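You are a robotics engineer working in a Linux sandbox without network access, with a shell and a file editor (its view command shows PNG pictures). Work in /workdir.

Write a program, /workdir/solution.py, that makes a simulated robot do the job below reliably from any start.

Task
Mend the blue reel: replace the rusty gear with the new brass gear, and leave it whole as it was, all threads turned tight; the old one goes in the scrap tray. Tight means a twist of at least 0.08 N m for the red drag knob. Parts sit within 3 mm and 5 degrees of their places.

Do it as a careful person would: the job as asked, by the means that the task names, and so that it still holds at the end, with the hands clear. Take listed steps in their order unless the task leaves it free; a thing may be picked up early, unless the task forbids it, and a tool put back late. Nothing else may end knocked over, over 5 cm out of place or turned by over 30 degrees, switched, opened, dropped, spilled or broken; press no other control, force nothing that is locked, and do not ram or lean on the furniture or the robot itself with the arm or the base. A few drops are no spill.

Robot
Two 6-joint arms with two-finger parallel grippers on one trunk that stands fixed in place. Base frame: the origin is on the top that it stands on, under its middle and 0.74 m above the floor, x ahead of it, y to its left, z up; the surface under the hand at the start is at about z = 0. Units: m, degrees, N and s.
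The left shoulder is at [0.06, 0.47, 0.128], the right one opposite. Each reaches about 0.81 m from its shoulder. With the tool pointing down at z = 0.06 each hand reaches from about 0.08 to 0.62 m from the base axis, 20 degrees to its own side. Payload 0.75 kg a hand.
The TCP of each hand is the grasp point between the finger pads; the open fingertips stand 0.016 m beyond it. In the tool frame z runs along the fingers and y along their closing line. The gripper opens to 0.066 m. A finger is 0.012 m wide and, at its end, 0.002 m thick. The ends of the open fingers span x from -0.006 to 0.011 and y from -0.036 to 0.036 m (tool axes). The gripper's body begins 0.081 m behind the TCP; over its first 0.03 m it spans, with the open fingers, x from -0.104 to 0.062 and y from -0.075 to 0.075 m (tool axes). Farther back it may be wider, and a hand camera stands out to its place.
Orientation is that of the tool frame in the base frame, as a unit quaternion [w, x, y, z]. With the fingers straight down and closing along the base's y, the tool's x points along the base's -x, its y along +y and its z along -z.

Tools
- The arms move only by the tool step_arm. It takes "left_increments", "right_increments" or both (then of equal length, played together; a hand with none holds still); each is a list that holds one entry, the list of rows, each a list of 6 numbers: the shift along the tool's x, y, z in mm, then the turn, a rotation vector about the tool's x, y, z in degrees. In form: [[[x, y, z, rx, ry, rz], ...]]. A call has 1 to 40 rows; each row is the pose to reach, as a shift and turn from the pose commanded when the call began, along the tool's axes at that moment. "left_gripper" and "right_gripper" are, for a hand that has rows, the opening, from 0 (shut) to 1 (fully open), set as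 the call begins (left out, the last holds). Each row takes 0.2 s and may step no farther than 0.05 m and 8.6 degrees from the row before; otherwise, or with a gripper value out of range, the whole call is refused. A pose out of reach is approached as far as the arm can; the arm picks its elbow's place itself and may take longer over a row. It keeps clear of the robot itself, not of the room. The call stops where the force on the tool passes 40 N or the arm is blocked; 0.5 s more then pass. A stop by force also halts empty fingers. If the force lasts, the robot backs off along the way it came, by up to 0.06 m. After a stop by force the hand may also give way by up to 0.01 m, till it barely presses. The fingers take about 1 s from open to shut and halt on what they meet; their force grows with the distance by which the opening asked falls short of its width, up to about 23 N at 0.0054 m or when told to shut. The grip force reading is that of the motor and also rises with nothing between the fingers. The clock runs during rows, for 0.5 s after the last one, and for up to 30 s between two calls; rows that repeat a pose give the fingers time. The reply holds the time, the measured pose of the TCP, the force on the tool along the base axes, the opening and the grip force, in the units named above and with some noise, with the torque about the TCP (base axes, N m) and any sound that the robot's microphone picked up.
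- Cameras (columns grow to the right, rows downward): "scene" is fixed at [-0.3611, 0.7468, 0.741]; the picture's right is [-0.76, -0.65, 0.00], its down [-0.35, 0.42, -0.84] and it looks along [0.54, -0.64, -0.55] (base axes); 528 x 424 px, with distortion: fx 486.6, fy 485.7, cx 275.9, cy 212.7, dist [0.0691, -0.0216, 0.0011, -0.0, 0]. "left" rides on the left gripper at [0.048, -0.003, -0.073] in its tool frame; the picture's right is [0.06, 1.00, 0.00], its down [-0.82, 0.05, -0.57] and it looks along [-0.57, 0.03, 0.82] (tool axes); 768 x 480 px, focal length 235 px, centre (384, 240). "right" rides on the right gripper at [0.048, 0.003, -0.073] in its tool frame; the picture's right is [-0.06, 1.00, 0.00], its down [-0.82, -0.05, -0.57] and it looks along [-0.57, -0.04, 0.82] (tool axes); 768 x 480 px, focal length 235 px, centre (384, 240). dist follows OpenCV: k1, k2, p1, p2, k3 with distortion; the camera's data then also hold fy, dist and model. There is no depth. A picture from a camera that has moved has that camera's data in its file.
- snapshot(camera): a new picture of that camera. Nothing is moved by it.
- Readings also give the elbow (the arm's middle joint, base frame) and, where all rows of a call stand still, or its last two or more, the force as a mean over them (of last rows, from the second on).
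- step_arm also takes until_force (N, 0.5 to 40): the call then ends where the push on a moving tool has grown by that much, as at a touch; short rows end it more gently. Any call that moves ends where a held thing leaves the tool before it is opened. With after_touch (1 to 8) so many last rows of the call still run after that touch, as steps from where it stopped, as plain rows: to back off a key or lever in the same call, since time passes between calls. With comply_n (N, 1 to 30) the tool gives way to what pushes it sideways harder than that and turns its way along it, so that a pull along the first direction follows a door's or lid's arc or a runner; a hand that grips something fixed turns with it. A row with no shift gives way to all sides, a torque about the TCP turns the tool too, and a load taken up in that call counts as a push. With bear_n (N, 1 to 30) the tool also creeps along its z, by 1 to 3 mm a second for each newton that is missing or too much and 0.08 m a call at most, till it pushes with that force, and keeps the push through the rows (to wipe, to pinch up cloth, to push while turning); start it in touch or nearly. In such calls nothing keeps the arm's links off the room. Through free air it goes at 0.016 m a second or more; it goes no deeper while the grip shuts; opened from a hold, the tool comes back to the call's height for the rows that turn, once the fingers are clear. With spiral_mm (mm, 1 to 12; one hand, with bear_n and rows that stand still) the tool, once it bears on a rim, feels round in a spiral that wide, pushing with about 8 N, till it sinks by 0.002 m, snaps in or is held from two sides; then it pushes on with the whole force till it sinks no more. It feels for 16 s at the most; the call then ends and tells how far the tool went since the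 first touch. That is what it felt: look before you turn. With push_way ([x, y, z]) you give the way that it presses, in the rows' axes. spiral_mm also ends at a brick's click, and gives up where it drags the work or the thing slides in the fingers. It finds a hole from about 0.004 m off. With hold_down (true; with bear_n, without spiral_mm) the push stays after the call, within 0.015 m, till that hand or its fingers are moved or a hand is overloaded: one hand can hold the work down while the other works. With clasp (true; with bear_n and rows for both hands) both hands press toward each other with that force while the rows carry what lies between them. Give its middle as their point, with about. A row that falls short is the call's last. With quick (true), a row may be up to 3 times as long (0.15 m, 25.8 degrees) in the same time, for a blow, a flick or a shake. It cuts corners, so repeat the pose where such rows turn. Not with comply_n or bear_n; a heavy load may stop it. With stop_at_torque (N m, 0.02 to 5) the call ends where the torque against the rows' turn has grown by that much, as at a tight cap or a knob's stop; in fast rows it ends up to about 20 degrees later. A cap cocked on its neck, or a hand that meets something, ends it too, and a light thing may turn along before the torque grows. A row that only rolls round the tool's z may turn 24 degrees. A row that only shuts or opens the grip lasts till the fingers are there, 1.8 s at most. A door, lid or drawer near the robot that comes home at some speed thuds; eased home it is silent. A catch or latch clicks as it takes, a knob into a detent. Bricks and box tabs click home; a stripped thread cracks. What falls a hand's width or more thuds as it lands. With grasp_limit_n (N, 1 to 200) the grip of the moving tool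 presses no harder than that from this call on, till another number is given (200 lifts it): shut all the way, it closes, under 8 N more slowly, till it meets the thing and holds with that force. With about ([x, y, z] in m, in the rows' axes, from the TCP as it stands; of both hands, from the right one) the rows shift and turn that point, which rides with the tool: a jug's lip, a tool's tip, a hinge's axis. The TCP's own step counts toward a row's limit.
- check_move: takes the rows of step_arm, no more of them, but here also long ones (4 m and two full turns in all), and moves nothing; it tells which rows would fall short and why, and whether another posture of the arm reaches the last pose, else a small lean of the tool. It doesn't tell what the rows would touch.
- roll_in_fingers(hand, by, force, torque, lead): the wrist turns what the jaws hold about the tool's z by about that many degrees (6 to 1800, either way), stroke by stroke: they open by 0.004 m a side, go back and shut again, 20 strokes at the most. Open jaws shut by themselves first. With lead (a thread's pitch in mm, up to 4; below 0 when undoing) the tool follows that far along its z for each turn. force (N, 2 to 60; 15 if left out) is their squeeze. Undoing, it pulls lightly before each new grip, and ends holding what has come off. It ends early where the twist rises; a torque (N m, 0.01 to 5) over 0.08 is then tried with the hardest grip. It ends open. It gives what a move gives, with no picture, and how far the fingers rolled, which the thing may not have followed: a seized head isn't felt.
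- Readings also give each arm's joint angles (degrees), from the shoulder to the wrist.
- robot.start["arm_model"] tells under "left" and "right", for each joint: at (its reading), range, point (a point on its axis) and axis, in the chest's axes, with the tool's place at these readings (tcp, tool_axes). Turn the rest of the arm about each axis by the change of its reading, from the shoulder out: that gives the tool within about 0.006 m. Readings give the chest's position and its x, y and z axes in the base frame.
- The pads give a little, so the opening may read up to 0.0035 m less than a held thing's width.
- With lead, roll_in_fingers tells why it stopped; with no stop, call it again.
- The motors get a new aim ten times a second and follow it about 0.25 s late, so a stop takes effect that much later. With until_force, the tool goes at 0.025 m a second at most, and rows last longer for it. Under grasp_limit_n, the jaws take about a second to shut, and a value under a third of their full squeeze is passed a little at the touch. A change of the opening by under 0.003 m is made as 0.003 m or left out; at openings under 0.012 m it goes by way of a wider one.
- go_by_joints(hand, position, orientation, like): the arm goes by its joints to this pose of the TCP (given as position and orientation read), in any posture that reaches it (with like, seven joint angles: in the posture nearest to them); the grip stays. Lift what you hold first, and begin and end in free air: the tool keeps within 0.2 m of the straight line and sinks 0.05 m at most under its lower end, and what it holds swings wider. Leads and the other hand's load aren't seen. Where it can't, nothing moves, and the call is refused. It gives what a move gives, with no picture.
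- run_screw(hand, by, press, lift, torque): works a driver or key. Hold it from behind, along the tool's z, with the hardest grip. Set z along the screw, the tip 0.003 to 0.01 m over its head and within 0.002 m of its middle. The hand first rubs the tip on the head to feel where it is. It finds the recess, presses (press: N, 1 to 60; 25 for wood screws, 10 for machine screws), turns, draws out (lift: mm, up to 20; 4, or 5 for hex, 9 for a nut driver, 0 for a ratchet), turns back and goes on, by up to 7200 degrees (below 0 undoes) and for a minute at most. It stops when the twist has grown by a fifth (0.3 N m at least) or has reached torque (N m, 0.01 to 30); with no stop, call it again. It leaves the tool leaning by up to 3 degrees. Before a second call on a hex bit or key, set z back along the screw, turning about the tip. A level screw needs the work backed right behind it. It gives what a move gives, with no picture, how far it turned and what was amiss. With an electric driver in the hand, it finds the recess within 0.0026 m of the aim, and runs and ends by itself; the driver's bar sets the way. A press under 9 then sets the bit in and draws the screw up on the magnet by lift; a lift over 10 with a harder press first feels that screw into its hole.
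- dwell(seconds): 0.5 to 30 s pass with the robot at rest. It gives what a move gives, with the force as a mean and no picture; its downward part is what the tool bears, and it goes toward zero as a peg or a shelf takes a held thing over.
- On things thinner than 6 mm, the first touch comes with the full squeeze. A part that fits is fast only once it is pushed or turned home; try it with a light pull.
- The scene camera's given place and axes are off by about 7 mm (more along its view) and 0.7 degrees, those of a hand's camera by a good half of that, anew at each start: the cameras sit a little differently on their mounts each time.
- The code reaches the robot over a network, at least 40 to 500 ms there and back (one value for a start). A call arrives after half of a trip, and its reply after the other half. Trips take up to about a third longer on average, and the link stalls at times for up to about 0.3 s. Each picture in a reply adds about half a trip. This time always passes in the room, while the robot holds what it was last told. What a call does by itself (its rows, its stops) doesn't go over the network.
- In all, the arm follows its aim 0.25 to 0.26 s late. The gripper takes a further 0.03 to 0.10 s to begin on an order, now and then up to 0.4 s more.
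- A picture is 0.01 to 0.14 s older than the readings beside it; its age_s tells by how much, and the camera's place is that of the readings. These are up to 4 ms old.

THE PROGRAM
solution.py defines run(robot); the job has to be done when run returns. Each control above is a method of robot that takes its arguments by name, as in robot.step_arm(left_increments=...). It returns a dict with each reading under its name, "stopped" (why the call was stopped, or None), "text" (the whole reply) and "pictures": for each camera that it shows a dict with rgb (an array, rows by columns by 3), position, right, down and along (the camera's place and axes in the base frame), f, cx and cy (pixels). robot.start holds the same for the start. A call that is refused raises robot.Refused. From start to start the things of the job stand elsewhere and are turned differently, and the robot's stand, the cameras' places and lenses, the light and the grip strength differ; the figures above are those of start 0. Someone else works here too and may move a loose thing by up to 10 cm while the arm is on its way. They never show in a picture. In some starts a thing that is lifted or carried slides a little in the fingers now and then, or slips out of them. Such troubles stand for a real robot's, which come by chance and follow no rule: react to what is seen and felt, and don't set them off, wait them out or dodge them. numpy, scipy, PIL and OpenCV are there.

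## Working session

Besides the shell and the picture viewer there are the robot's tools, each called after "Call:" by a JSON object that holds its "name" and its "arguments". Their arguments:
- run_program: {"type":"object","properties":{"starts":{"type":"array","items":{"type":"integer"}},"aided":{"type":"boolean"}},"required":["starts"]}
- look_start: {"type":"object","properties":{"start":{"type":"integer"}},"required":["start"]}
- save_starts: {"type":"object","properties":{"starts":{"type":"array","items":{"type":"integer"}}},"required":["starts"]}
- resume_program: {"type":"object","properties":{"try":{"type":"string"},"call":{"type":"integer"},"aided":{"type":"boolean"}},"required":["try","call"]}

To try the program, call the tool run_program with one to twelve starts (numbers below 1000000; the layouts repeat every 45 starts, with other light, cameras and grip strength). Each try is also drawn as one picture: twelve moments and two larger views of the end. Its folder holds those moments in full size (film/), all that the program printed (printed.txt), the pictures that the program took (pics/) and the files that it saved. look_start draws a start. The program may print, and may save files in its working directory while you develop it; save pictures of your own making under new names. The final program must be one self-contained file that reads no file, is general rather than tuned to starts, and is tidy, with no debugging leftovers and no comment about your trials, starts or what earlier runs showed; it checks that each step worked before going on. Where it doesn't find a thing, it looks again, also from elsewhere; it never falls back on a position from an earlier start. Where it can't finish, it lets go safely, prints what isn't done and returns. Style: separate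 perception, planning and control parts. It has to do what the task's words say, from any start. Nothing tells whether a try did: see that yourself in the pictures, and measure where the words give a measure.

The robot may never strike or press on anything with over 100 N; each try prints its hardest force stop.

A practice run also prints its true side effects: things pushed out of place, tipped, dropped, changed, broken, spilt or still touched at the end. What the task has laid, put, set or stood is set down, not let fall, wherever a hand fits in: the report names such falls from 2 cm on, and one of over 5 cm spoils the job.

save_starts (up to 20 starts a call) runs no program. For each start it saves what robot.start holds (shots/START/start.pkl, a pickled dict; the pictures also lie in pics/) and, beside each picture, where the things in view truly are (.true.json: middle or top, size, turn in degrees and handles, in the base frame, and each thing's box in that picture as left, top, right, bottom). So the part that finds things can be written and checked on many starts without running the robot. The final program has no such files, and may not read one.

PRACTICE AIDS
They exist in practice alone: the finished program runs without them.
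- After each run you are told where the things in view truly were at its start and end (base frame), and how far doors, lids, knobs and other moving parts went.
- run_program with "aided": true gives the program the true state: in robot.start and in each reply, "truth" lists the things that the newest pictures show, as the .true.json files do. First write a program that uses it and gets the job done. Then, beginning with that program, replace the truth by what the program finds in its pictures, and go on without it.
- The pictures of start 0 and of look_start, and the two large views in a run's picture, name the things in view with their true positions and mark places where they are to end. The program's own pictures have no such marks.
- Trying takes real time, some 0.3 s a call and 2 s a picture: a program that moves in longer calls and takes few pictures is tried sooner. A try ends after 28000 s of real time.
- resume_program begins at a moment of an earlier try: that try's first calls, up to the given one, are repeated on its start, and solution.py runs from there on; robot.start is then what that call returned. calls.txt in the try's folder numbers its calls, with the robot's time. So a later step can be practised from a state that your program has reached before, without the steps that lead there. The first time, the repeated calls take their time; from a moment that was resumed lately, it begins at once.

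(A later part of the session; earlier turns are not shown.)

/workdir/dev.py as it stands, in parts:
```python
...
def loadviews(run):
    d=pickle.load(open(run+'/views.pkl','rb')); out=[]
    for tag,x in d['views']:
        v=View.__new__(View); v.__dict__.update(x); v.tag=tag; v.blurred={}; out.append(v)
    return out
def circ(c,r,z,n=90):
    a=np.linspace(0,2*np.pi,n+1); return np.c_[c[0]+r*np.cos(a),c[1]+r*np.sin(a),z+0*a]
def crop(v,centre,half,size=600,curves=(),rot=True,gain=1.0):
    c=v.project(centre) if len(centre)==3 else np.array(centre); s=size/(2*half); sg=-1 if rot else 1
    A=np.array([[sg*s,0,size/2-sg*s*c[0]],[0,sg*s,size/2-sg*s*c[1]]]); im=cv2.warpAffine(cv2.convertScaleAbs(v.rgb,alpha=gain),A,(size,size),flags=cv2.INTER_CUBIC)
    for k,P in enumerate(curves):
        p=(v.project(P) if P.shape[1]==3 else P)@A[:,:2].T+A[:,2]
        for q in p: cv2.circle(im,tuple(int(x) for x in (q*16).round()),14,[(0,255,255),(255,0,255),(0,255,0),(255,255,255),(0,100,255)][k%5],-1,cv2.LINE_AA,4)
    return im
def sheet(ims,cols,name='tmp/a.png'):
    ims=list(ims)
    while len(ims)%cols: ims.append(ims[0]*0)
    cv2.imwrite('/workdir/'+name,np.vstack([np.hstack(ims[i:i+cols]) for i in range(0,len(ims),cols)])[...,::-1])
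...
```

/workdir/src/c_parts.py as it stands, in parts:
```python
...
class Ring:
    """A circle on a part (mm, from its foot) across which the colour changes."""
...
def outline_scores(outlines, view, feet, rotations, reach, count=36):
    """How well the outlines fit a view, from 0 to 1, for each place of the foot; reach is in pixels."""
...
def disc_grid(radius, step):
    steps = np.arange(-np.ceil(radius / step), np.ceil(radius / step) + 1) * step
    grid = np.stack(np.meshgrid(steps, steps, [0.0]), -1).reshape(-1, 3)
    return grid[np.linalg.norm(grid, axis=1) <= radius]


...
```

```bash
cd /workdir && grep -v "< travel\|< move\|< set_gap\|< anchor\|< line_up" runs/019_start5/log.txt | cut -c1-190 | awk '!/roll_to/ || NR%1==0' | head -230
```

```text
    0  > rest .
    3  > survey .
   24   < calibrate 93 [ 1.  -1.3 -2.9  0.1  0.2  0.1  0.  -0.1  0.   1.1 -0.5  1. ]
   24   < search_outlines views [0, 1, 2, 3, 4, 5] from [180.   0. 160.] -> ([154. -46. 160.], 0.6222)
   41   < calibrate 165 [ 0.9 -1.4 -3.2  0.2  0.2  0.   0.  -0.1 -0.1  1.  -0.5  1. ]
   41   < fit_outlines views [6, 7, 8, 9] from [154. -46. 160.] t0.0 -> ([155.2 -48.4 161.5] t0.0, 0.5374)
   41  > rest .
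   49  > survey . .
   72   < calibrate 170 [-0.8  3.1  2.7 -0.4 -0.1  0.2 -0.   0.5  0.3  0.9  0.5  0.6]
   72   < search_outlines views [10, 11, 12, 13, 14, 15, 16] from [180.   0. 160.] -> ([148. -50. 160.], 0.5157)
   93   < calibrate 397 [-0.4  2.9  2.  -0.5 -0.1  0.2 -0.   0.1  0.7  0.8  0.4  0.6]
   93   < fit_outlines views [17, 18, 19, 20] from [148. -50. 160.] t0.0 -> ([148.  -47.3 161.9] t0.0, 0.5214)
   93  < search_outlines views [10, 11, 12, 13, 14, 15, 16, 17, 18, 19, 20] from [200.  200.    0.1] -> ([152.  290.    0.1], 0.6955)
   93  > rest .
  105  > unscrew_knob .
  105   > measure_knob .
  118    < fit_outlines views [21, 22, 23] from [155.2 -48.4 164.5] t0.0 -> ([155.2 -48.3 161.4] t0.0, 0.547)
  130   < roll_to False j7 165 twist 0.001 gap 0.0499 [151.8 -47.8 175.7]
  138   < roll_to False j7 -165 twist -0.090 gap 0.0367 [156.  -48.2 180. ]
  143   < roll_to False j7 164 twist -0.000 gap 0.0499 [155.3 -48.6 178.9]
  149   < roll_to False j7 -164 twist -0.010 gap 0.0362 [155.5 -48.8 179.5]
  154   < roll_to False j7 164 twist -0.010 gap 0.0504 [154.4 -49.7 178.9]
  161   < roll_to False j7 -164 twist -0.030 gap 0.0365 [155.9 -47.8 181. ]
  167   < roll_to False j7 164 twist 0.000 gap 0.0504 [157.2 -48.  178. ]
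  181   < roll_to False j7 -164 twist -0.003 gap 0.037 [154.9 -48.7 180.8]
  186   < roll_to False j7 164 twist 0.001 gap 0.0499 [152.6 -48.6 177. ]
  200   < roll_to False j7 -165 twist -0.033 gap 0.0365 [156.  -49.4 183.2]
  205   < roll_to False j7 164 twist -0.002 gap 0.0504 [156.6 -48.8 179.6]
  219   < roll_to False j7 -164 twist -0.054 gap 0.0365 [155.6 -47.3 182.8]
  225   < roll_to False j7 164 twist 0.042 gap 0.0494 [154.2 -46.9 179.1]
  232   < roll_to False j7 -164 twist 0.010 gap 0.0365 [155.3 -48.2 184.3]
  237   < roll_to False j7 165 twist -0.029 gap 0.0497 [155.  -49.6 184.2]
  242   < roll_to False j7 -164 twist -0.031 gap 0.0367 [154.5 -48.4 184.3]
  248   < roll_to False j7 164 twist 0.009 gap 0.0499 [154.6 -48.9 184.4]
  254   < roll_to False j7 -164 twist 0.010 gap 0.0365 [155.1 -48.6 184.6]
  255   > measure_knob .
  269    < fit_outlines views [24, 25, 26] from [155.2 -48.4 164.5] t0.0 -> ([155.2 -48.6 167.4] t0.0, 0.5415)
  269  > take_from_shaft . drag knob [155.2 -48.6 167.4] t0.0
  269   > grip . drag knob [155.2 -48.6 167.4] t0.0 [155.5 -47.1 185.4] t180.0
  272   < grip held [ 1.5 -0.9 17.9] t179.8
  274  > put_aside . drag knob
  274   < choose_place [ 264.  -170.     1.5] spin 10 room 22
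  274   > set_down . drag knob [ 265.  -169.    19.5] t179.8 [ 264.  -170.     1.5]
  285  > measure_shaft . True
  300   < fit_outlines views [27, 28, 29] from [155.2 -48.4 172.5] t0.0 -> ([154.9 -48.7 172. ] t0.0, 0.6052)
  300   < fit_outlines views [29] from [154.9 -48.7 172. ] t0.0 -> ([154.9 -49.  172. ] t0.0, 0.6081)
  300  > take_from_shaft . spool [154.9 -49.  109. ] t0.0
  300   > grip . spool [154.9 -49.  109. ] t0.0 [155.2 -47.6 159. ] t180.0
  310   < grip held [ 0.4 -0.9 48.8] t179.9
  312  > put_aside . spool
  312   < choose_place [ 216.  -254.     1.5] spin -7 room 34
  312   > set_down . spool [ 216.8 -252.7   51.5] t180.0 [ 216.  -254.     1.5]
  323  > measure_shaft . False
  338   < fit_outlines views [30, 31, 32] from [154.9 -49.  172. ] t0.0 -> ([155.3 -49.1 172.2] t2.6, 0.3356)
  338   < fit_outlines views [32] from [155.3 -49.1 172.2] t2.6 -> ([154.7 -48.9 172.3] t2.6, 0.3672)
  338  > take_from_shaft . bearing [154.2 -46.7 123.3] t2.6
  338   > grip . bearing [154.2 -46.7 123.3] t2.6 [154.7 -46.  140.9] t177.4
  342   < grip held [ 1.6  0.2 16.5] t179.8
  344  > put_aside . bearing
  344   < choose_place [ 240.  -338.     1.5] spin -25 room 22
  344   > set_down . bearing [ 240.8 -336.7   19. ] t179.9 [ 240.  -338.     1.5]
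  356  > measure_shaft . False
  371   < fit_outlines views [33, 34, 35] from [154.7 -48.9 172.3] t0.0 -> ([155.2 -48.4 171.4] t0.5, 0.3631)
  371   < fit_outlines views [35] from [155.2 -48.4 171.4] t0.5 -> ([154.6 -48.1 171.4] t0.5, 0.356)
  371  > take_from_shaft . rusty gear [154.3 -48.5 111.4] t0.5
  371   > grip . rusty gear [154.3 -48.5 111.4] t0.5 [154.8 -46.9 129.8] t179.5
  381   < grip held [ 0.9  2.2 16.9] t179.7
  384  > put_in_tray . rusty gear
  384   > find_tray .
  384    < find_tray ([  88.  -230.     5.5], 0.7522)
  388    < find_tray ([  81.  -243.     5.5], 0.6815)
  388   < choose_grasp ([  81.5 -241.6   24. ] t180.0, 0) spin 15 room 27
  388   > set_down . rusty gear [  81.5 -241.6   24. ] t180.0 [  81.  -243.     5.5]
  398  > rest .
  403  > measure_shaft . False
  416   < fit_outlines views [37, 38, 39] from [148.  -47.3 172.9] t0.0 -> ([148.4 -47.3 172.8] t4.3, 0.4601)
  416   < fit_outlines views [39] from [148.4 -47.3 172.8] t4.3 -> ([148.2 -47.1 172.7] t4.3, 0.5754)
  416  > take_from_bench . brass gear
  416   > search . brass gear
  426    < search_outlines views [40, 41] from [152.  290.    0.1] -> ([152.  290.    0.1], 0.7191)
  426   < choose_grasp ([154.5 291.   18.3] t158.0, 22) spin -134 room 19
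  426   > examine . brass gear [154.5 291.   18.3] t158.0 [152.  290.    0.1] .
  439    < fit_outlines views [42, 43, 44] from [152.  290.    0.1] t0.0 -> ([149.  290.7  -1.5] t0.0, 0.4514)
  439    < fit_outlines views [42, 43, 44] from [149.  290.7  -1.5] t0.0 -> ([151.2 288.8   4.3] t20.2, 0.6205)
  441   > grip . brass gear [152.  291.2   3.9] t0.0 [154.6 292.2  22.1] t158.0
  444   < grip held [ 4.2 -1.3 17.5] t158.0
  445  > put_aside . brass gear
  445   < choose_place [240.  290.    0.1] spin -1 room 31
  445   > set_down . brass gear [238.1 291.9  18.3] t158.0 [240.  290.    0.1]
  462  > take_from_bench . brass gear
  462   > examine . brass gear [240.1 290.2  16.6] t158.0 [242.1 288.3  -1.7] .
  472    < fit_outlines views [45, 46, 47] from [242.1 288.3  -1.7] t0.0 -> ([243.2 289.7   0.1] t0.0, 0.7207)
  472    < fit_outlines views [45, 46, 47] from [243.2 289.7   0.1] t0.0 -> ([243.3 289.5   0. ] t1.7, 0.7222)
  474   > grip . brass gear [243.2 289.7   0.1] t0.0 [241.2 291.7  18.3] t158.0
  483   < grip held [ 4.1 -0.1 17.5] t158.0
  484  > thread_on . brass gear
  491   > see_held . brass gear
  491    < fit_outlines views [48] from [147.8 -46.5 195.5] t5.0 -> ([147.8 -46.3 195.5] t5.0, 0.605)
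  491   < see_held held [ 4.3 -0.1 17.5] t158.0
  494   < dip stays 4.4 off [-0.1  0.3]
  504   < dip stays 0.9 off [-0.2 -0.8]
  504  > slide_home . brass gear
  508  > rest .
  513  > measure_shaft . False
  527   < fit_outlines views [49, 50, 51] from [154.6 -48.1 171.4] t0.0 -> ([155.  -48.2 172.1] t1.4, 0.3863)
  527   < fit_outlines views [51] from [155.  -48.2 172.1] t1.4 -> ([154.8 -48.3 172.1] t1.4, 0.4192)
  527  > take_from_bench . bearing
  527   > examine . bearing [ 241.6 -336.3   18.5] t180.0 [ 240.9 -337.6    1. ] .
  538    < fit_outlines views [52, 53, 54] from [ 240.9 -337.6    1. ] t0.0 -> ([ 240.2 -339.6    1.7] t0.0, 0.3973)
  539   > grip . bearing [ 240.2 -339.6    1.7] t0.0 [ 241.  -338.3   19.2] t180.0
  546   < grip held [ 0.5 -1.  16.6] t179.9
  548  > thread_on . bearing
  553   > see_held . bearing
  553    < fit_outlines views [55] from [155.1 -47.3 190.2] t1.0 -> ([154.  -47.6 190.2] t1.0, 0.4164)
  553   < see_held held [ 1.   0.  16.6] t179.9
  556   < dip stays 4.8 off [-0.4  1.5]
  563   < dip stays 0.6 off [0.3 1.5]
  563  > slide_home . bearing
  566  > measure_shaft . False
  578   < fit_outlines views [56, 57, 58] from [154.8 -48.3 172.1] t0.0 -> ([155.3 -48.5 172.3] t7.0, 0.3413)
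  578   < fit_outlines views [58] from [155.3 -48.5 172.3] t7.0 -> ([155.1 -48.4 172.3] t7.0, 0.3596)
  578  > take_from_bench . spool
  578   > examine . spool [ 217.1 -250.6   51.7] t180.0 [ 216.3 -251.9    1.7] .
  587    < fit_outlines views [59, 60, 61] from [ 216.3 -251.9    1.7] t0.0 -> ([ 215.2 -251.7    2.7] t0.0, 0.6461)
  588   > grip . spool [ 215.2 -251.7    2.7] t0.0 [ 216.  -250.4   52.7] t180.0
  591   < grip held [ 1.3  0.3 49.5] t180.0
  593  > thread_on . spool
  597   > see_held . spool
  597    < fit_outlines views [62] from [154.5 -48.4 189.9] t6.9 -> ([154.3 -49.7 190. ] t6.9, 0.6606)
  597   < see_held held [ 2.6  0.3 49.5] t180.0
  601   < dip stays 6.5 off [0.5 1.3]
  604   < dip stays -1.5 off [0.8 1.2]
  604  > slide_home . spool
  610  > measure_shaft . True
  622   < fit_outlines views [63, 64, 65] from [155.1 -48.4 172.3] t0.0 -> ([154.8 -48.3 171.1] t0.0, 0.6027)
  622   < fit_outlines views [65] from [154.8 -48.3 171.1] t0.0 -> ([154.9 -48.4 171.1] t0.0, 0.6086)
  622  > take_from_bench . drag knob
  622   > examine . drag knob [ 265.8 -168.2   20.7] t180.0 [ 264.7 -169.3    2.7] .
  631    < fit_outlines views [66, 67, 68] from [ 264.7 -169.3    2.7] t0.0 -> ([ 264.1 -168.4    3.7] t0.0, 0.5272)
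  633   > grip . drag knob [ 264.1 -168.4    3.7] t0.0 [ 265.2 -167.3   21.7] t180.0
  642   < grip held [ 2.1  2.5 18.5] t179.9
  643  > thread_on . drag knob
  647   > see_held . drag knob
  647    < fit_outlines views [69] from [154.5 -48.9 187.6] t0.2 -> ([156.7 -49.6 187.6] t0.2, 0.5357)
  647   < see_held held [ 2.3  0.3 18.5] t179.9
  650   < dip stays 8.0 off [-0.8  1.2]
  659   < dip stays 1.7 off [0.2 0.5]
  659  > screw_knob .
  661   < roll_to False j7 -163 twist -0.509 gap 0.0367 [156.8 -46.4 185.2]
  665   < roll_to False j7 162 twist 0.075 gap 0.0365 [154.9 -45.8 184.1]
  671   < roll_to False j7 -164 twist 0.014 gap 0.0497 [156.  -46.1 183.2]
  685   < roll_to False j7 164 twist 0.019 gap 0.0365 [152.2 -47.2 178.8]
  690   < roll_to False j7 -164 twist -0.017 gap 0.0504 [153.7 -47.9 177.7]
  695   < roll_to False j7 164 twist 0.051 gap 0.037 [152.1 -47.  177. ]
  700   < roll_to False j7 -164 twist -0.004 gap 0.0499 [153.5 -48.1 175.9]
  714   < roll_to False j7 164 twist 0.081 gap 0.0365 [153.4 -47.5 175.6]
  719   < roll_to False j7 -164 twist -0.023 gap 0.0504 [156.6 -48.4 175.7]
  733   < roll_to False j7 164 twist 0.092 gap 0.0365 [154.8 -48.2 176.4]
  739   < roll_to False j7 -164 twist -0.048 gap 0.0504 [158.1 -48.7 176.6]
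  749   < roll_to False j7 164 twist 0.044 gap 0.0372 [153.3 -48.  176. ]
  755   < roll_to False j7 -164 twist -0.053 gap 0.0502 [155.5 -48.5 175.8]
  760    STOP stopped in row 12 (right hand): the torque grew by the amount asked; the commanded pose is now the measured one
  760   < roll_to True j7 38 twist -0.148 gap 0.0343 [149.6 -48.7 176.4]
  763   < roll_to False j7 -60 twist -0.005 gap 0.0502 [153.  -48.1 176.5]
  775    STOP stopped in row 4 (right hand): the torque grew by the amount asked; the commanded pose is now the measured one
  775   < roll_to True j7 -51 twist -0.064 gap 0.037 [153.2 -47.1 178.5]
  778   < roll_to False j7 -60 twist -0.022 gap 0.0499 [153.1 -47.1 178.4]
  787    STOP stopped in row 3 (right hand): the torque grew by the amount asked; the commanded pose is now the measured one
  787   < roll_to True j7 -58 twist -0.160 gap 0.0365 [154.8 -47.3 176.4]
  790   < roll_to False j7 -60 twist -0.042 gap 0.0494 [154.5 -47.5 176.2]
  792    STOP stopped in row 3 (right hand): the torque grew by the amount asked; the commanded pose is now the measured one
  792   < roll_to True j7 -57 twist -0.179 gap 0.0365 [155.1 -47.4 176.4]
  795   < roll_to False j7 -61 twist -0.024 gap 0.0494 [154.6 -47.3 176.4]
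  798    STOP stopped in row 3 (right hand): the torque grew by the amount asked; the commanded pose is now the measured one
  798   < roll_to True j7 -57 twist -0.171 gap 0.0365 [154.7 -47.3 176.4]
  799  > measure_knob .
  810   < fit_outlines views [70, 71, 72] from [154.9 -48.4 163.1] t0.0 -> ([154.9 -48.1 161.5] t0.0, 0.5516)
  810  > rest .
  816  done real 1951.6918303966522 cpu 40.990193443 views 73
```

View /workdir/runs/019_start5/film.png

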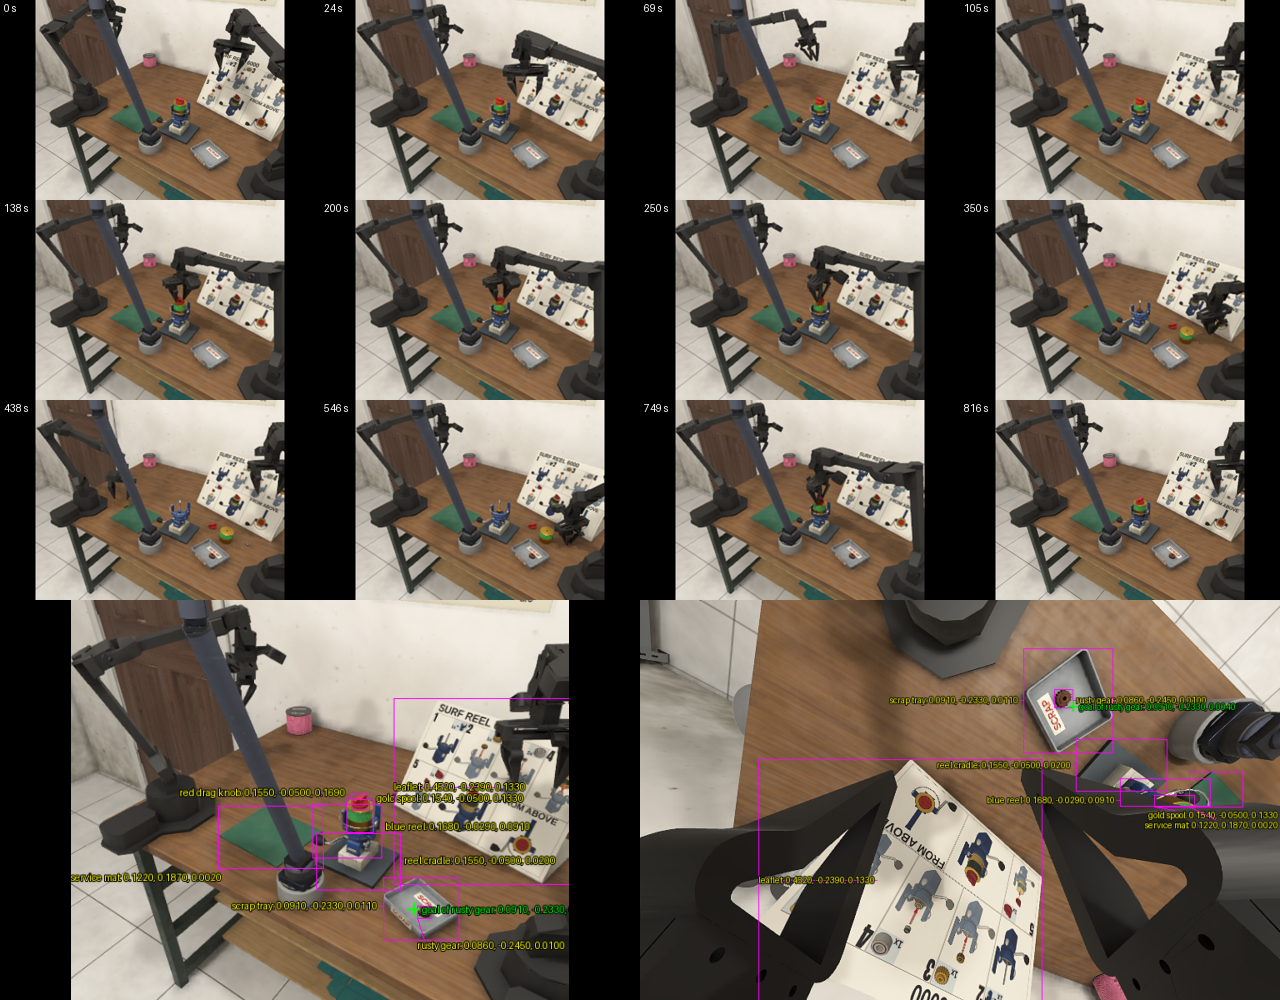

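```bash
cd /workdir && for s in 0 13 44; do echo == $s; grep -v "< anchor\|< line_up" runs/019_start$s/log.txt | awk '/Traceback/{exit} {print}' | cut -c1-170 | tail -n $((s==13?32:22)); done; grep -A14 "> set_down . rusty" runs/019_start5/log.txt | cut -c1-150
```

```text
== 0
  320   < move [156.1 -46.9 234.6] err [ 0.8  0.6 -0.3] gap 0.0553
  320  > put_aside . spool
  320   < choose_place [ 252.3 -254.2    3.6] spin -26 room 28
  320   > set_down . spool [ 252.7 -252.7   53.6] t179.9 [ 252.3 -254.2    3.6]
  326    < travel [ 252.1 -253.7  112. ] err [ 0.6 -1.3 -0.6] gap 0.0553
  328    < move [ 250.  -252.    63.8] err [-1.4  0.3 -0.8] gap 0.0553
  330    < move [ 250.7 -252.2   49.5] err [-0.7  0.1  0.9] gap 0.0553
  331    < set_gap 0.066 [ 250.8 -251.9   48.9]
  332    < move [ 251.1 -251.4   68.1] err [ 0.4  0.5 -0.8] gap 0.066
  332  > measure_shaft . False
  338   < travel [155.6 -49.9 187.9] err [-0.5 -0.7 -1. ] gap 0.066
  343   < move [156.6 -49.3 191.2] err [ 0.6 -0.1  2.3] gap 0.066
  347   < move [155.9 -49.5 185.8] err [-0.1 -0.2 -3.1] gap 0.066
  347   < fit_outlines views [30, 31, 32] from [156.1 -49.3 170.8] t0.0 -> ([154.4 -50.5 174.9] t7.0, 0.2844)
  347   < fit_outlines views [32] from [154.4 -50.5 174.9] t7.0 -> ([154.4 -50.9 174.9] t7.0, 0.4098)
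  347  > take_from_shaft . bearing [158.6 -46.6 126.2] t7.0
  347   > grip . bearing [158.6 -46.6 126.2] t7.0 [157.4 -46.7 143.7] t173.0
  349    < move [157.2 -47.8 142.9] err [-0.2 -1.1 -0.8] gap 0.035
  352    < move [157.1 -47.1 144. ] err [-0.5 -1.3 -0.4] gap 0.035
  354    < set_gap 0.006 [154.7 -46.3 144.2]
  354   !! grip the fingers do not hold the bearing
  354  !! take_from_shaft the fingers do not hold the bearing
== 13
  427    < travel [116.7 334.8  92.2] err [ 0.5  0.7 -0.6] gap 0.0659
  428    < move [116.1 334.   92.4] err [-0.1 -0.1 -0.4] gap 0.0659
  430    < move [ 74.2 330.   76.5] err [-0.3  0.3 -1.3] gap 0.0659
  430    < fit_outlines views [42, 43, 44] from [ 74.  334.    0.1] t0.0 -> ([ 74.6 333.2   1.8] t0.0, 0.6721)
  430    < fit_outlines views [42, 43, 44] from [ 74.6 333.2   1.8] t0.0 -> ([ 74.1 333.    1.4] t2.3, 0.6774)
  432   < move [ 75.  328.8  49. ] err [-0.  -0.1 -0.5] gap 0.0419
  432   > grip . brass gear [ 74.6 333.2   1.8] t0.0 [ 75.  328.9  19.5] t165.0
  433    < move [ 75.  328.6  18.9] err [-0.  -0.3 -0.6] gap 0.0419
  435    < set_gap 0.0227 [ 74.8 328.9  18.4]
  435   < grip held [-0.2  0.2 17.1] t165.1
  436   < move [ 75.  327.2  79. ] err [ 0.  -1.6 -0.6] gap 0.0227
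  436  > put_aside . brass gear
  436   < choose_place [143.8 326.2   0.1] spin -1 room 30
  436   > set_down . brass gear [146.  322.5  17.8] t165.1 [143.8 326.2   0.1]
  443    < travel [145.4 323.4  77.1] err [-0.3  1.   0.4] gap 0.0227
  445    < move [145.5 323.2  29.5] err [-0.2  0.8  0.8] gap 0.0227
  446    < move [145.3 322.4  16. ] err [-0.4 -0.   3.3] gap 0.0229
  447    < set_gap 0.0418 [146.4 322.6  16.4]
  449    < move [146.6 321.3  36.3] err [ 0.2 -1.3 -0.1] gap 0.0418
  449  > take_from_bench . brass gear
  449   > examine . brass gear [142.2 328.5  17.6] t158.0 [143.5 326.1  -0.6] .
  456    < travel [178.5 351.   92.2] err [-0.1  1.6 -0.4] gap 0.0658
  458    < move [105.9 307.9  92.7] err [0.1 0.4 0. ] gap 0.0658
  460    < move [140.9 329.5  78. ] err [-1.2  1.1  0.3] gap 0.0658
  460    < fit_outlines views [45, 46, 47] from [143.5 326.1  -0.6] t0.0 -> ([142.3 328.1   1.7] t0.0, 0.7336)
  460    < fit_outlines views [45, 46, 47] from [142.3 328.1   1.7] t0.0 -> ([142.1 327.8   1.6] t1.5, 0.7397)
  462   < move [141.  331.3  50.5] err [0.1 0.9 0.6] gap 0.0418
  462   > grip . brass gear [142.3 328.1   1.7] t0.0 [140.9 330.4  19.9] t158.0
  463     SOUND ["left hand out of reach, approached as far as the arm can: row 2 (row 2: the arm would meet the robot's body; short by 0.01 m and 0.0 degrees)"]
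  463    < move [141.1 332.6  44.8] err [ 0.2  2.2 24.9] gap 0.0418
  463   !! grip something is in the way of the left hand
  463  !! take_from_bench something is in the way of the left hand
== 44
  664   < move [  64.9 -275.6   52.9] err [1.6 1.3 0.2] gap 0.0559
  664   > grip . drag knob [  63.4 -278.4    4.7] t0.0 [  63.4 -276.9   22.7] t180.0
  665    < move [  64.9 -275.6   20.8] err [ 1.5  1.4 -1.9] gap 0.0559
  668    < move [  62.  -278.2   23.2] err [-0.2 -0.2 -1. ] gap 0.0559
  670    < move [  65.2 -276.7   23.1] err [ 1.9  0.3 -0.7] gap 0.0559
  672    < move [  60.8 -276.6   22.5] err [-1.1  0.6 -1. ] gap 0.0559
  674    < set_gap 0.0368 [  60.9 -277.4   20.8]
  674   < grip held [ 1.  -2.5 16.1] t179.7
  675   < move [  63.8 -277.2   81.7] err [ 0.4 -0.3 -1. ] gap 0.0368
  675  > thread_on . drag knob
  681   < travel [161.2  -1.9 203.5] err [ 0.  -0.9 -0.8] gap 0.0368
  681   > see_held . drag knob
  681    < fit_outlines views [66] from [163.4  -3.4 187.4] t0.4 -> ([161.4  -3.6 187.4] t0.4, 0.4454)
  681   < see_held held [ 1.6 -0.6 16.1] t179.7
  683   < move [158.4  -0.3 194.8] err [-0.4 -0.4 -0.5] gap 0.0368
  685   < dip stays 10.0 off [-0.1  1. ]
  686   < move [163.   -4.1 200.8] err [ 0.8 -0.6  1.1] gap 0.0368
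  692   < dip stays 1.9 off [0.4 0.5]
  692  > screw_knob .
  694    STOP stopped in row 6 (right hand): the held thing left the tool; the commanded pose is now the measured one
  694   !! roll_to the right arm was stopped: stopped in row 6 (right hand): the held thing left the tool; the commanded pose is now the measured one
  694  !! screw_knob the right arm was stopped: stopped in row 6 (right hand): the held thing left the tool; the commanded pose is now the measured one
  388   > set_down . rusty gear [  81.5 -241.6   24. ] t180.0 [  81.  -243.     5.5]
  392    < travel [  83.1 -244.2   82.7] err [-0.3 -1.2  0.3] gap 0.023
  394    < move [  84.1 -242.1   35.2] err [0.7 0.8 0.8] gap 0.023
  396    < move [  84.1 -241.5   21.1] err [0.7 1.5 2.7] gap 0.023
  396    < set_gap 0.042 [  82.8 -240.9   20.3]
  398    < move [  83.  -242.    39.6] err [ 0.1 -1.1 -0.7] gap 0.042
  398  > rest .
  403   < travel [ 220.4 -359.1  287.6] err [ 0.4  0.9 -2.4] gap 0.066
  403  > measure_shaft . False
  408   < travel [145.  -41.5 191.9] err [-2.   0.2  2. ] gap 0.066
  413   < move [148.3 -40.4 187.2] err [ 1.2  1.3 -2.6] gap 0.066
  416   < move [145.8 -41.8 190.8] err [-1.3 -0.1  1. ] gap 0.066
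  416   < fit_outlines views [37, 38, 39] from [148.  -47.3 172.9] t0.0 -> ([148.4 -47.3 172.8] t4.3, 0.4601)
  416   < fit_outlines views [39] from [148.4 -47.3 172.8] t4.3 -> ([148.2 -47.1 172.7] t4.3, 0.5754)
  416  > take_from_bench . brass gear
```

```bash
cd /workdir && grep "fit_outlines\|dip\|calibrate\|!!\|SOUND" runs/019_start44/log.txt | cut -c1-150; ls runs/019_start44 runs/019_start44/film; tail -5 runs/019_start44/calls.txt | cut -c1-300; ls runs | tr '\n' ' '
```

```text
   27   < calibrate 214 [  2.4  -3.7 -13.5  -0.2  -0.1   0.3   0.   -0.2  -0.3  -1.2  -1.3   3.2]
   46   < calibrate 272 [  2.4  -3.6 -13.8  -0.2  -0.1   0.3   0.   -0.3  -0.3  -1.3  -1.2   3.2]
   46   < fit_outlines views [6, 7, 8, 9] from [162.   4. 160.] t0.0 -> ([163.1  -2.7 162.3] t0.0, 0.5281)
   81   < calibrate 120 [-1.5  1.1 -1.9  0.6 -0.  -0.2  0.   0.2 -0.3 -2.2 -2.2 -0.5]
  104   < calibrate 312 [-1.1  1.1 -2.3  0.5 -0.1 -0.1 -0.  -0.  -0.3 -2.2 -2.2 -0.4]
  104   < fit_outlines views [17, 18, 19, 20] from [170.   2. 160.] t0.0 -> ([168.8   5.4 164.4] t0.0, 0.5304)
  129    < fit_outlines views [21, 22, 23] from [163.1  -2.7 165.3] t0.0 -> ([163.1  -2.4 161.7] t0.0, 0.524)
  316    < fit_outlines views [24, 25, 26] from [163.1  -2.7 165.3] t0.0 -> ([163.6  -3.1 167.5] t0.0, 0.5106)
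  357   < fit_outlines views [27, 28, 29] from [163.1  -2.7 173.3] t0.0 -> ([164.4  -2.9 172.6] t0.0, 0.5505)
  357   < fit_outlines views [29] from [164.4  -2.9 172.6] t0.0 -> ([164.3  -3.3 172.6] t0.0, 0.5214)
  391   < fit_outlines views [30, 31, 32] from [164.3  -3.3 172.6] t0.0 -> ([163.1  -3.3 173.1] t1.7, 0.3754)
  391   < fit_outlines views [32] from [163.1  -3.3 173.1] t1.7 -> ([162.8  -3.3 173.1] t1.7, 0.4182)
  425   < fit_outlines views [33, 34, 35] from [162.8  -3.3 173.1] t0.0 -> ([163.1  -3.3 173.2] t0.4, 0.3878)
  425   < fit_outlines views [35] from [163.1  -3.3 173.2] t0.4 -> ([162.9  -3.4 173.2] t0.4, 0.4174)
  467   < fit_outlines views [37, 38, 39] from [168.8   5.4 175.4] t0.0 -> ([169.    5.1 174.9] t1.1, 0.4324)
  467   < fit_outlines views [39] from [169.    5.1 174.9] t1.1 -> ([168.9   5.3 174.9] t1.1, 0.4673)
  489    < fit_outlines views [42, 43, 44] from [256.  266.    4.4] t0.0 -> ([257.1 265.5   2.9] t0.0, 0.7301)
  489    < fit_outlines views [42, 43, 44] from [257.1 265.5   2.9] t0.0 -> ([257.5 265.3   2.7] t2.4, 0.7322)
  508    < fit_outlines views [45] from [166.6   5.3 190.1] t1.2 -> ([166.9   5.6 190.1] t1.2, 0.5688)
  511   < dip stays 5.2 off [-0.6 -1.2]
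  526   < dip stays 0.1 off [ 0.7 -1.4]
  550   < fit_outlines views [46, 47, 48] from [162.9  -3.4 173.2] t0.0 -> ([163.3  -2.7 172.9] t0.4, 0.3812)
  550   < fit_outlines views [48] from [163.3  -2.7 172.9] t0.4 -> ([163.   -3.1 172.9] t0.4, 0.4217)
  561    < fit_outlines views [49, 50, 51] from [ 275.8 -180.4    3.1] t0.0 -> ([ 275.5 -181.4    2.6] t0.0, 0.2332)
  572    < fit_outlines views [52] from [162.1  -1.5 189.6] t0.6 -> ([163.6  -2.2 189.6] t0.6, 0.2645)
  576   < dip stays 5.6 off [0.6 0.8]
  589   < dip stays 1.1 off [0.1 1. ]
  605   < fit_outlines views [53, 54, 55] from [163.   -3.1 172.9] t0.0 -> ([163.3  -3.  172.8] t0.8, 0.3565)
  605   < fit_outlines views [55] from [163.3  -3.  172.8] t0.8 -> ([162.8  -3.2 172.8] t0.8, 0.3781)
  616    < fit_outlines views [56, 57, 58] from [ 227.9 -350.2    2.4] t0.0 -> ([ 227.9 -349.9    2.3] t0.0, 0.6309)
  628    < fit_outlines views [59] from [163.3  -1.9 189. ] t1.0 -> ([163.3  -2.7 189. ] t1.0, 0.6472)
  632   < dip stays 6.1 off [-0.7  0.5]
  636   < dip stays -0.4 off [0.6 1.4]
  651   < fit_outlines views [60, 61, 62] from [162.8  -3.2 172.8] t0.0 -> ([163.3  -2.5 172.2] t0.0, 0.5401)
  651   < fit_outlines views [62] from [163.3  -2.5 172.2] t0.0 -> ([163.3  -2.5 172.2] t0.0, 0.5073)
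  662    < fit_outlines views [63, 64, 65] from [  60.4 -277.6    0.9] t0.0 -> ([  63.4 -278.4    4.7] t0.0, 0.4769)
  681    < fit_outlines views [66] from [163.4  -3.4 187.4] t0.4 -> ([161.4  -3.6 187.4] t0.4, 0.4454)
  685   < dip stays 10.0 off [-0.1  1. ]
  692   < dip stays 1.9 off [0.4 0.5]
  694   !! roll_to the right arm was stopped: stopped in row 6 (right hand): the held thing left the tool; the commanded pose is now the measured one
  694  !! screw_knob the right arm was stopped: stopped in row 6 (right hand): the held thing left the tool; the commanded pose is now the measured on
runs/019_start44:
calls.txt
film
film.png
log.txt
pics
printed.txt
solution.py
views.pkl

runs/019_start44/film:
00_0s.png
01_27s.png
02_65s.png
03_98s.png
04_135s.png
05_175s.png
06_232s.png
07_289s.png
08_370s.png
09_467s.png
10_579s.png
11_694s.png
311 686.3 s step_arm
312 688.2 s step_arm
313 690.2 s step_arm
314 691.9 s step_arm
315 694.1 s step_arm
002_start1 005_start0 006_start0 006_start6 007_start0 008_start0 009_start0 010_start0 011_start0 012_start0 012_start12 012_start17 012_start23 012_start30 012_start6 013_start0 013_start12 013_start17 013_start6 014_start0 015_start0 016_start0 017_start1 017_start10 017_start13 017_start15 017_start18 017_start25 017_start3 017_start36 017_start40 017_start43 017_start44 017_start5 018_start0 018_start13 018_start44 018_start5 019_start0 019_start13 019_start44 019_start5 
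```

View /workdir/runs/019_start44/film.png

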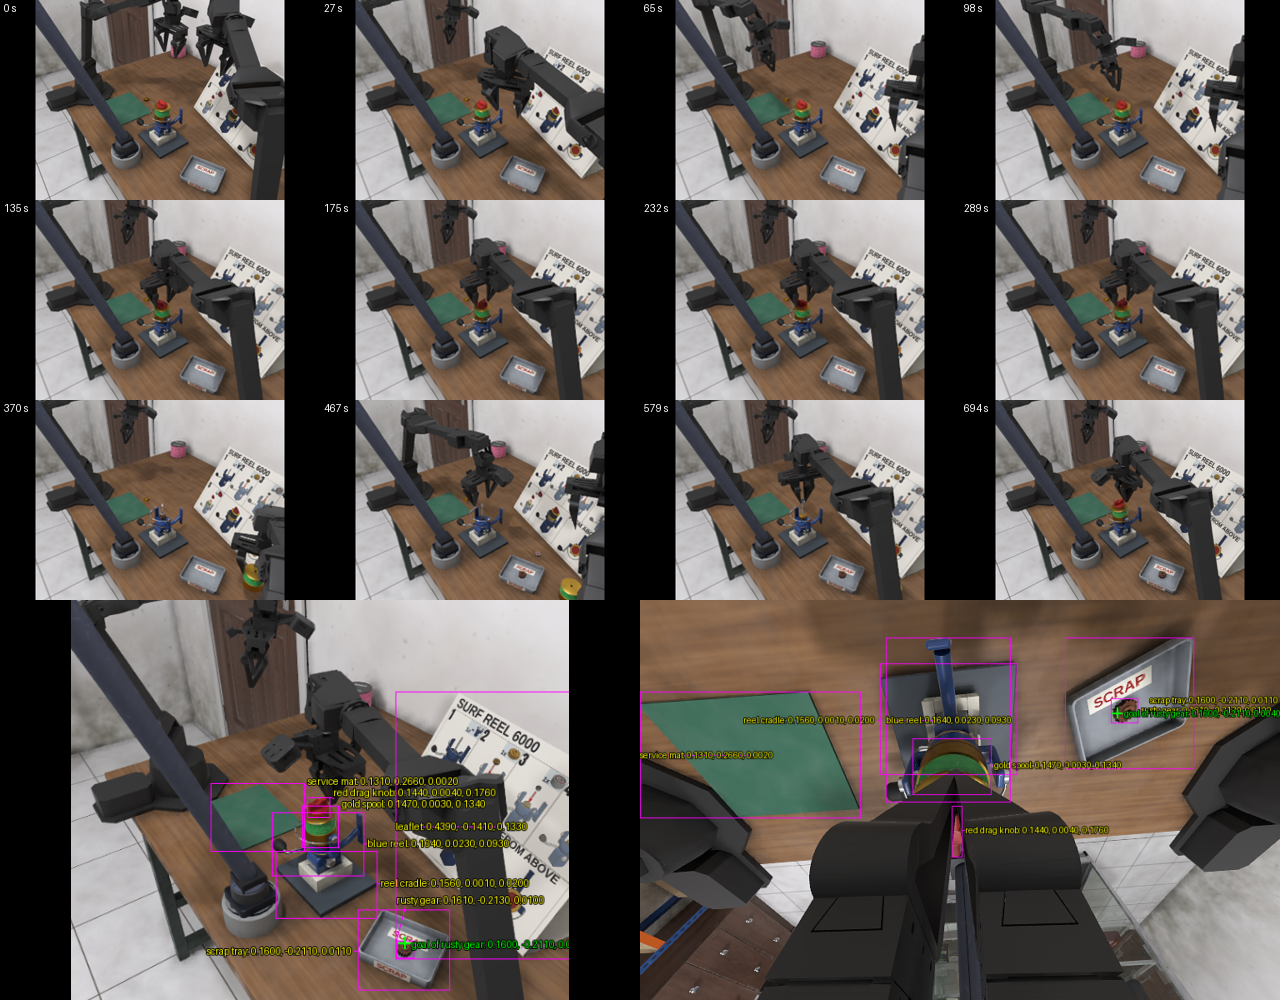

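```bash
cd /workdir && cat > tmp/s1.py <<'E'
exec(open('/workdir/dev.py').read())
ims=[]
for run,ids,tip in (('019_start0',(30,31,32),(156,-49.3,171)),('019_start5',(33,34,35),(155,-48.5,172)),('019_start5',(37,38,39),(148.2,-47.2,172.8)),('019_start5',(56,57,58),(155,-48.5,172))):
    V=loadviews('runs/'+run); tip=np.array(tip)*MM
    for i in ids:
        v=V[i]; ims.append(crop(v,tip-0.025*UP,75,380,[circ(tip,.0028,tip[2],12)],gain=1.3))
sheet([ims[k] for k in (0,3,6,9,1,4,7,10,2,5,8,11)],4)
E
python3 tmp/s1.py
```

```text
(no output)
```

View /workdir/tmp/a.png

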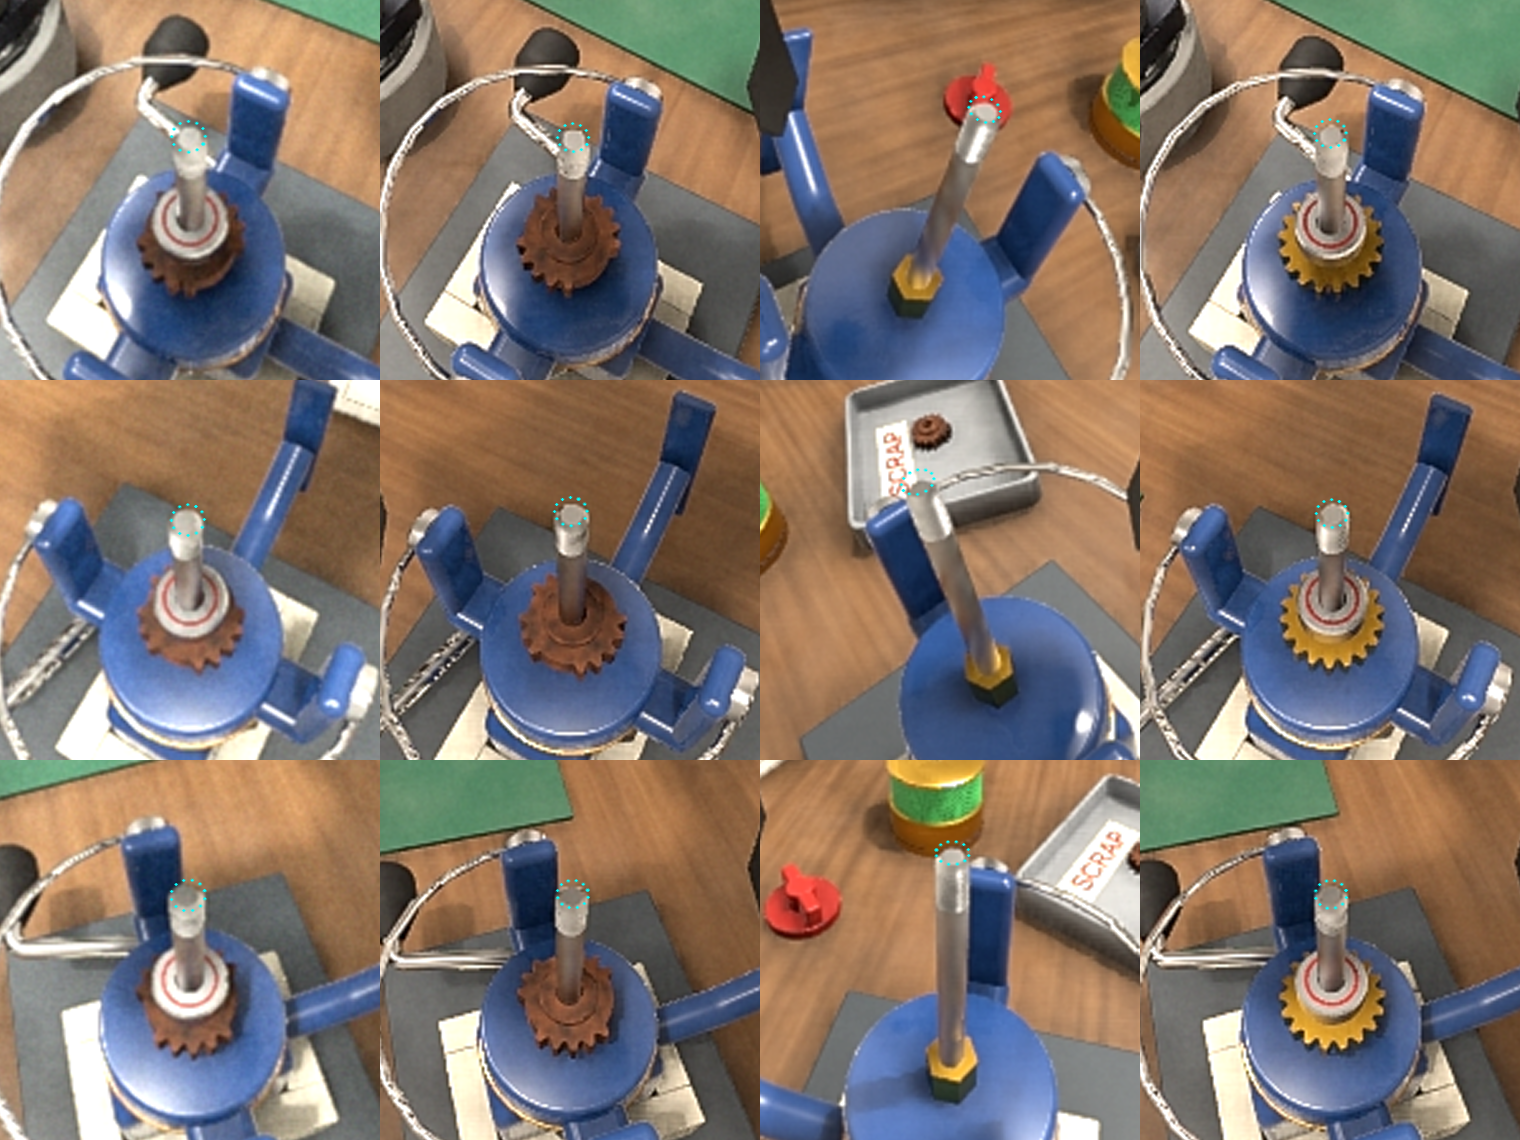

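```bash
cd /workdir && cat > tmp/s2.py <<'E'
exec(open('/workdir/dev.py').read())
BLUE=np.array([-1,0,1,0.])*0.8
S=[('019_start0',(30,31,32),(156,-49.3,171)),('019_start5',(33,34,35),(155,-48.5,172)),('019_start5',(37,38,39),(148.2,-47.2,172.8)),('019_start44',(37,38,39),(169,5.2,175)),('019_start44',(53,54,55),(163,-3,173))]
for run,ids,tip in S:
    V=loadviews('runs/'+run); tip=np.array(tip)*MM; vs=[V[i] for i in ids]
    for name,mk,rs,hs in (('disc far',lambda r,h:(Ring(r,h,BLUE,side=-1),),np.arange(22,29,.5),np.arange(-74,-60,1.)),('hex',lambda r,h:(Ring(r,h,np.array([.6,.6,-.7,0])),),np.arange(4,7,.25),np.arange(-66,-48,1.))):
        g=disc_grid(.002,.0005)
        R=[(np.mean([outline_scores(mk(r,h),v,tip+g,np.eye(3)[None],1.0) for v in vs],0),r,h) for r in rs for h in hs]
        b=max(R,key=lambda e:e[0].max()); print(run,ids,name,b[0].max().round(2),b[1:],g[b[0].argmax()]*1e3)
E
python3 tmp/s2.py
```

```text
019_start0 (30, 31, 32) disc far 0.24 (np.float64(24.5), np.float64(-74.0)) [-0.5  0.5  0. ]
019_start0 (30, 31, 32) hex 0.18 (np.float64(4.0), np.float64(-66.0)) [0. 1. 0.]
019_start5 (33, 34, 35) disc far 0.25 (np.float64(24.5), np.float64(-74.0)) [0.  0.5 0. ]
019_start5 (33, 34, 35) hex 0.07 (np.float64(4.25), np.float64(-66.0)) [-1.  -1.5  0. ]
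019_start5 (37, 38, 39) disc far 0.34 (np.float64(23.0), np.float64(-70.0)) [-1.  0.  0.]
019_start5 (37, 38, 39) hex 0.56 (np.float64(5.75), np.float64(-62.0)) [-0.5 -0.5  0. ]
019_start44 (37, 38, 39) disc far 0.28 (np.float64(24.5), np.float64(-73.0)) [-0.5 -1.   0. ]
019_start44 (37, 38, 39) hex 0.54 (np.float64(5.75), np.float64(-62.0)) [ 0.  -0.5  0. ]
019_start44 (53, 54, 55) disc far 0.22 (np.float64(24.5), np.float64(-74.0)) [0.5 1.  0. ]
019_start44 (53, 54, 55) hex 0.14 (np.float64(6.75), np.float64(-66.0)) [-1.  -1.5  0. ]
```

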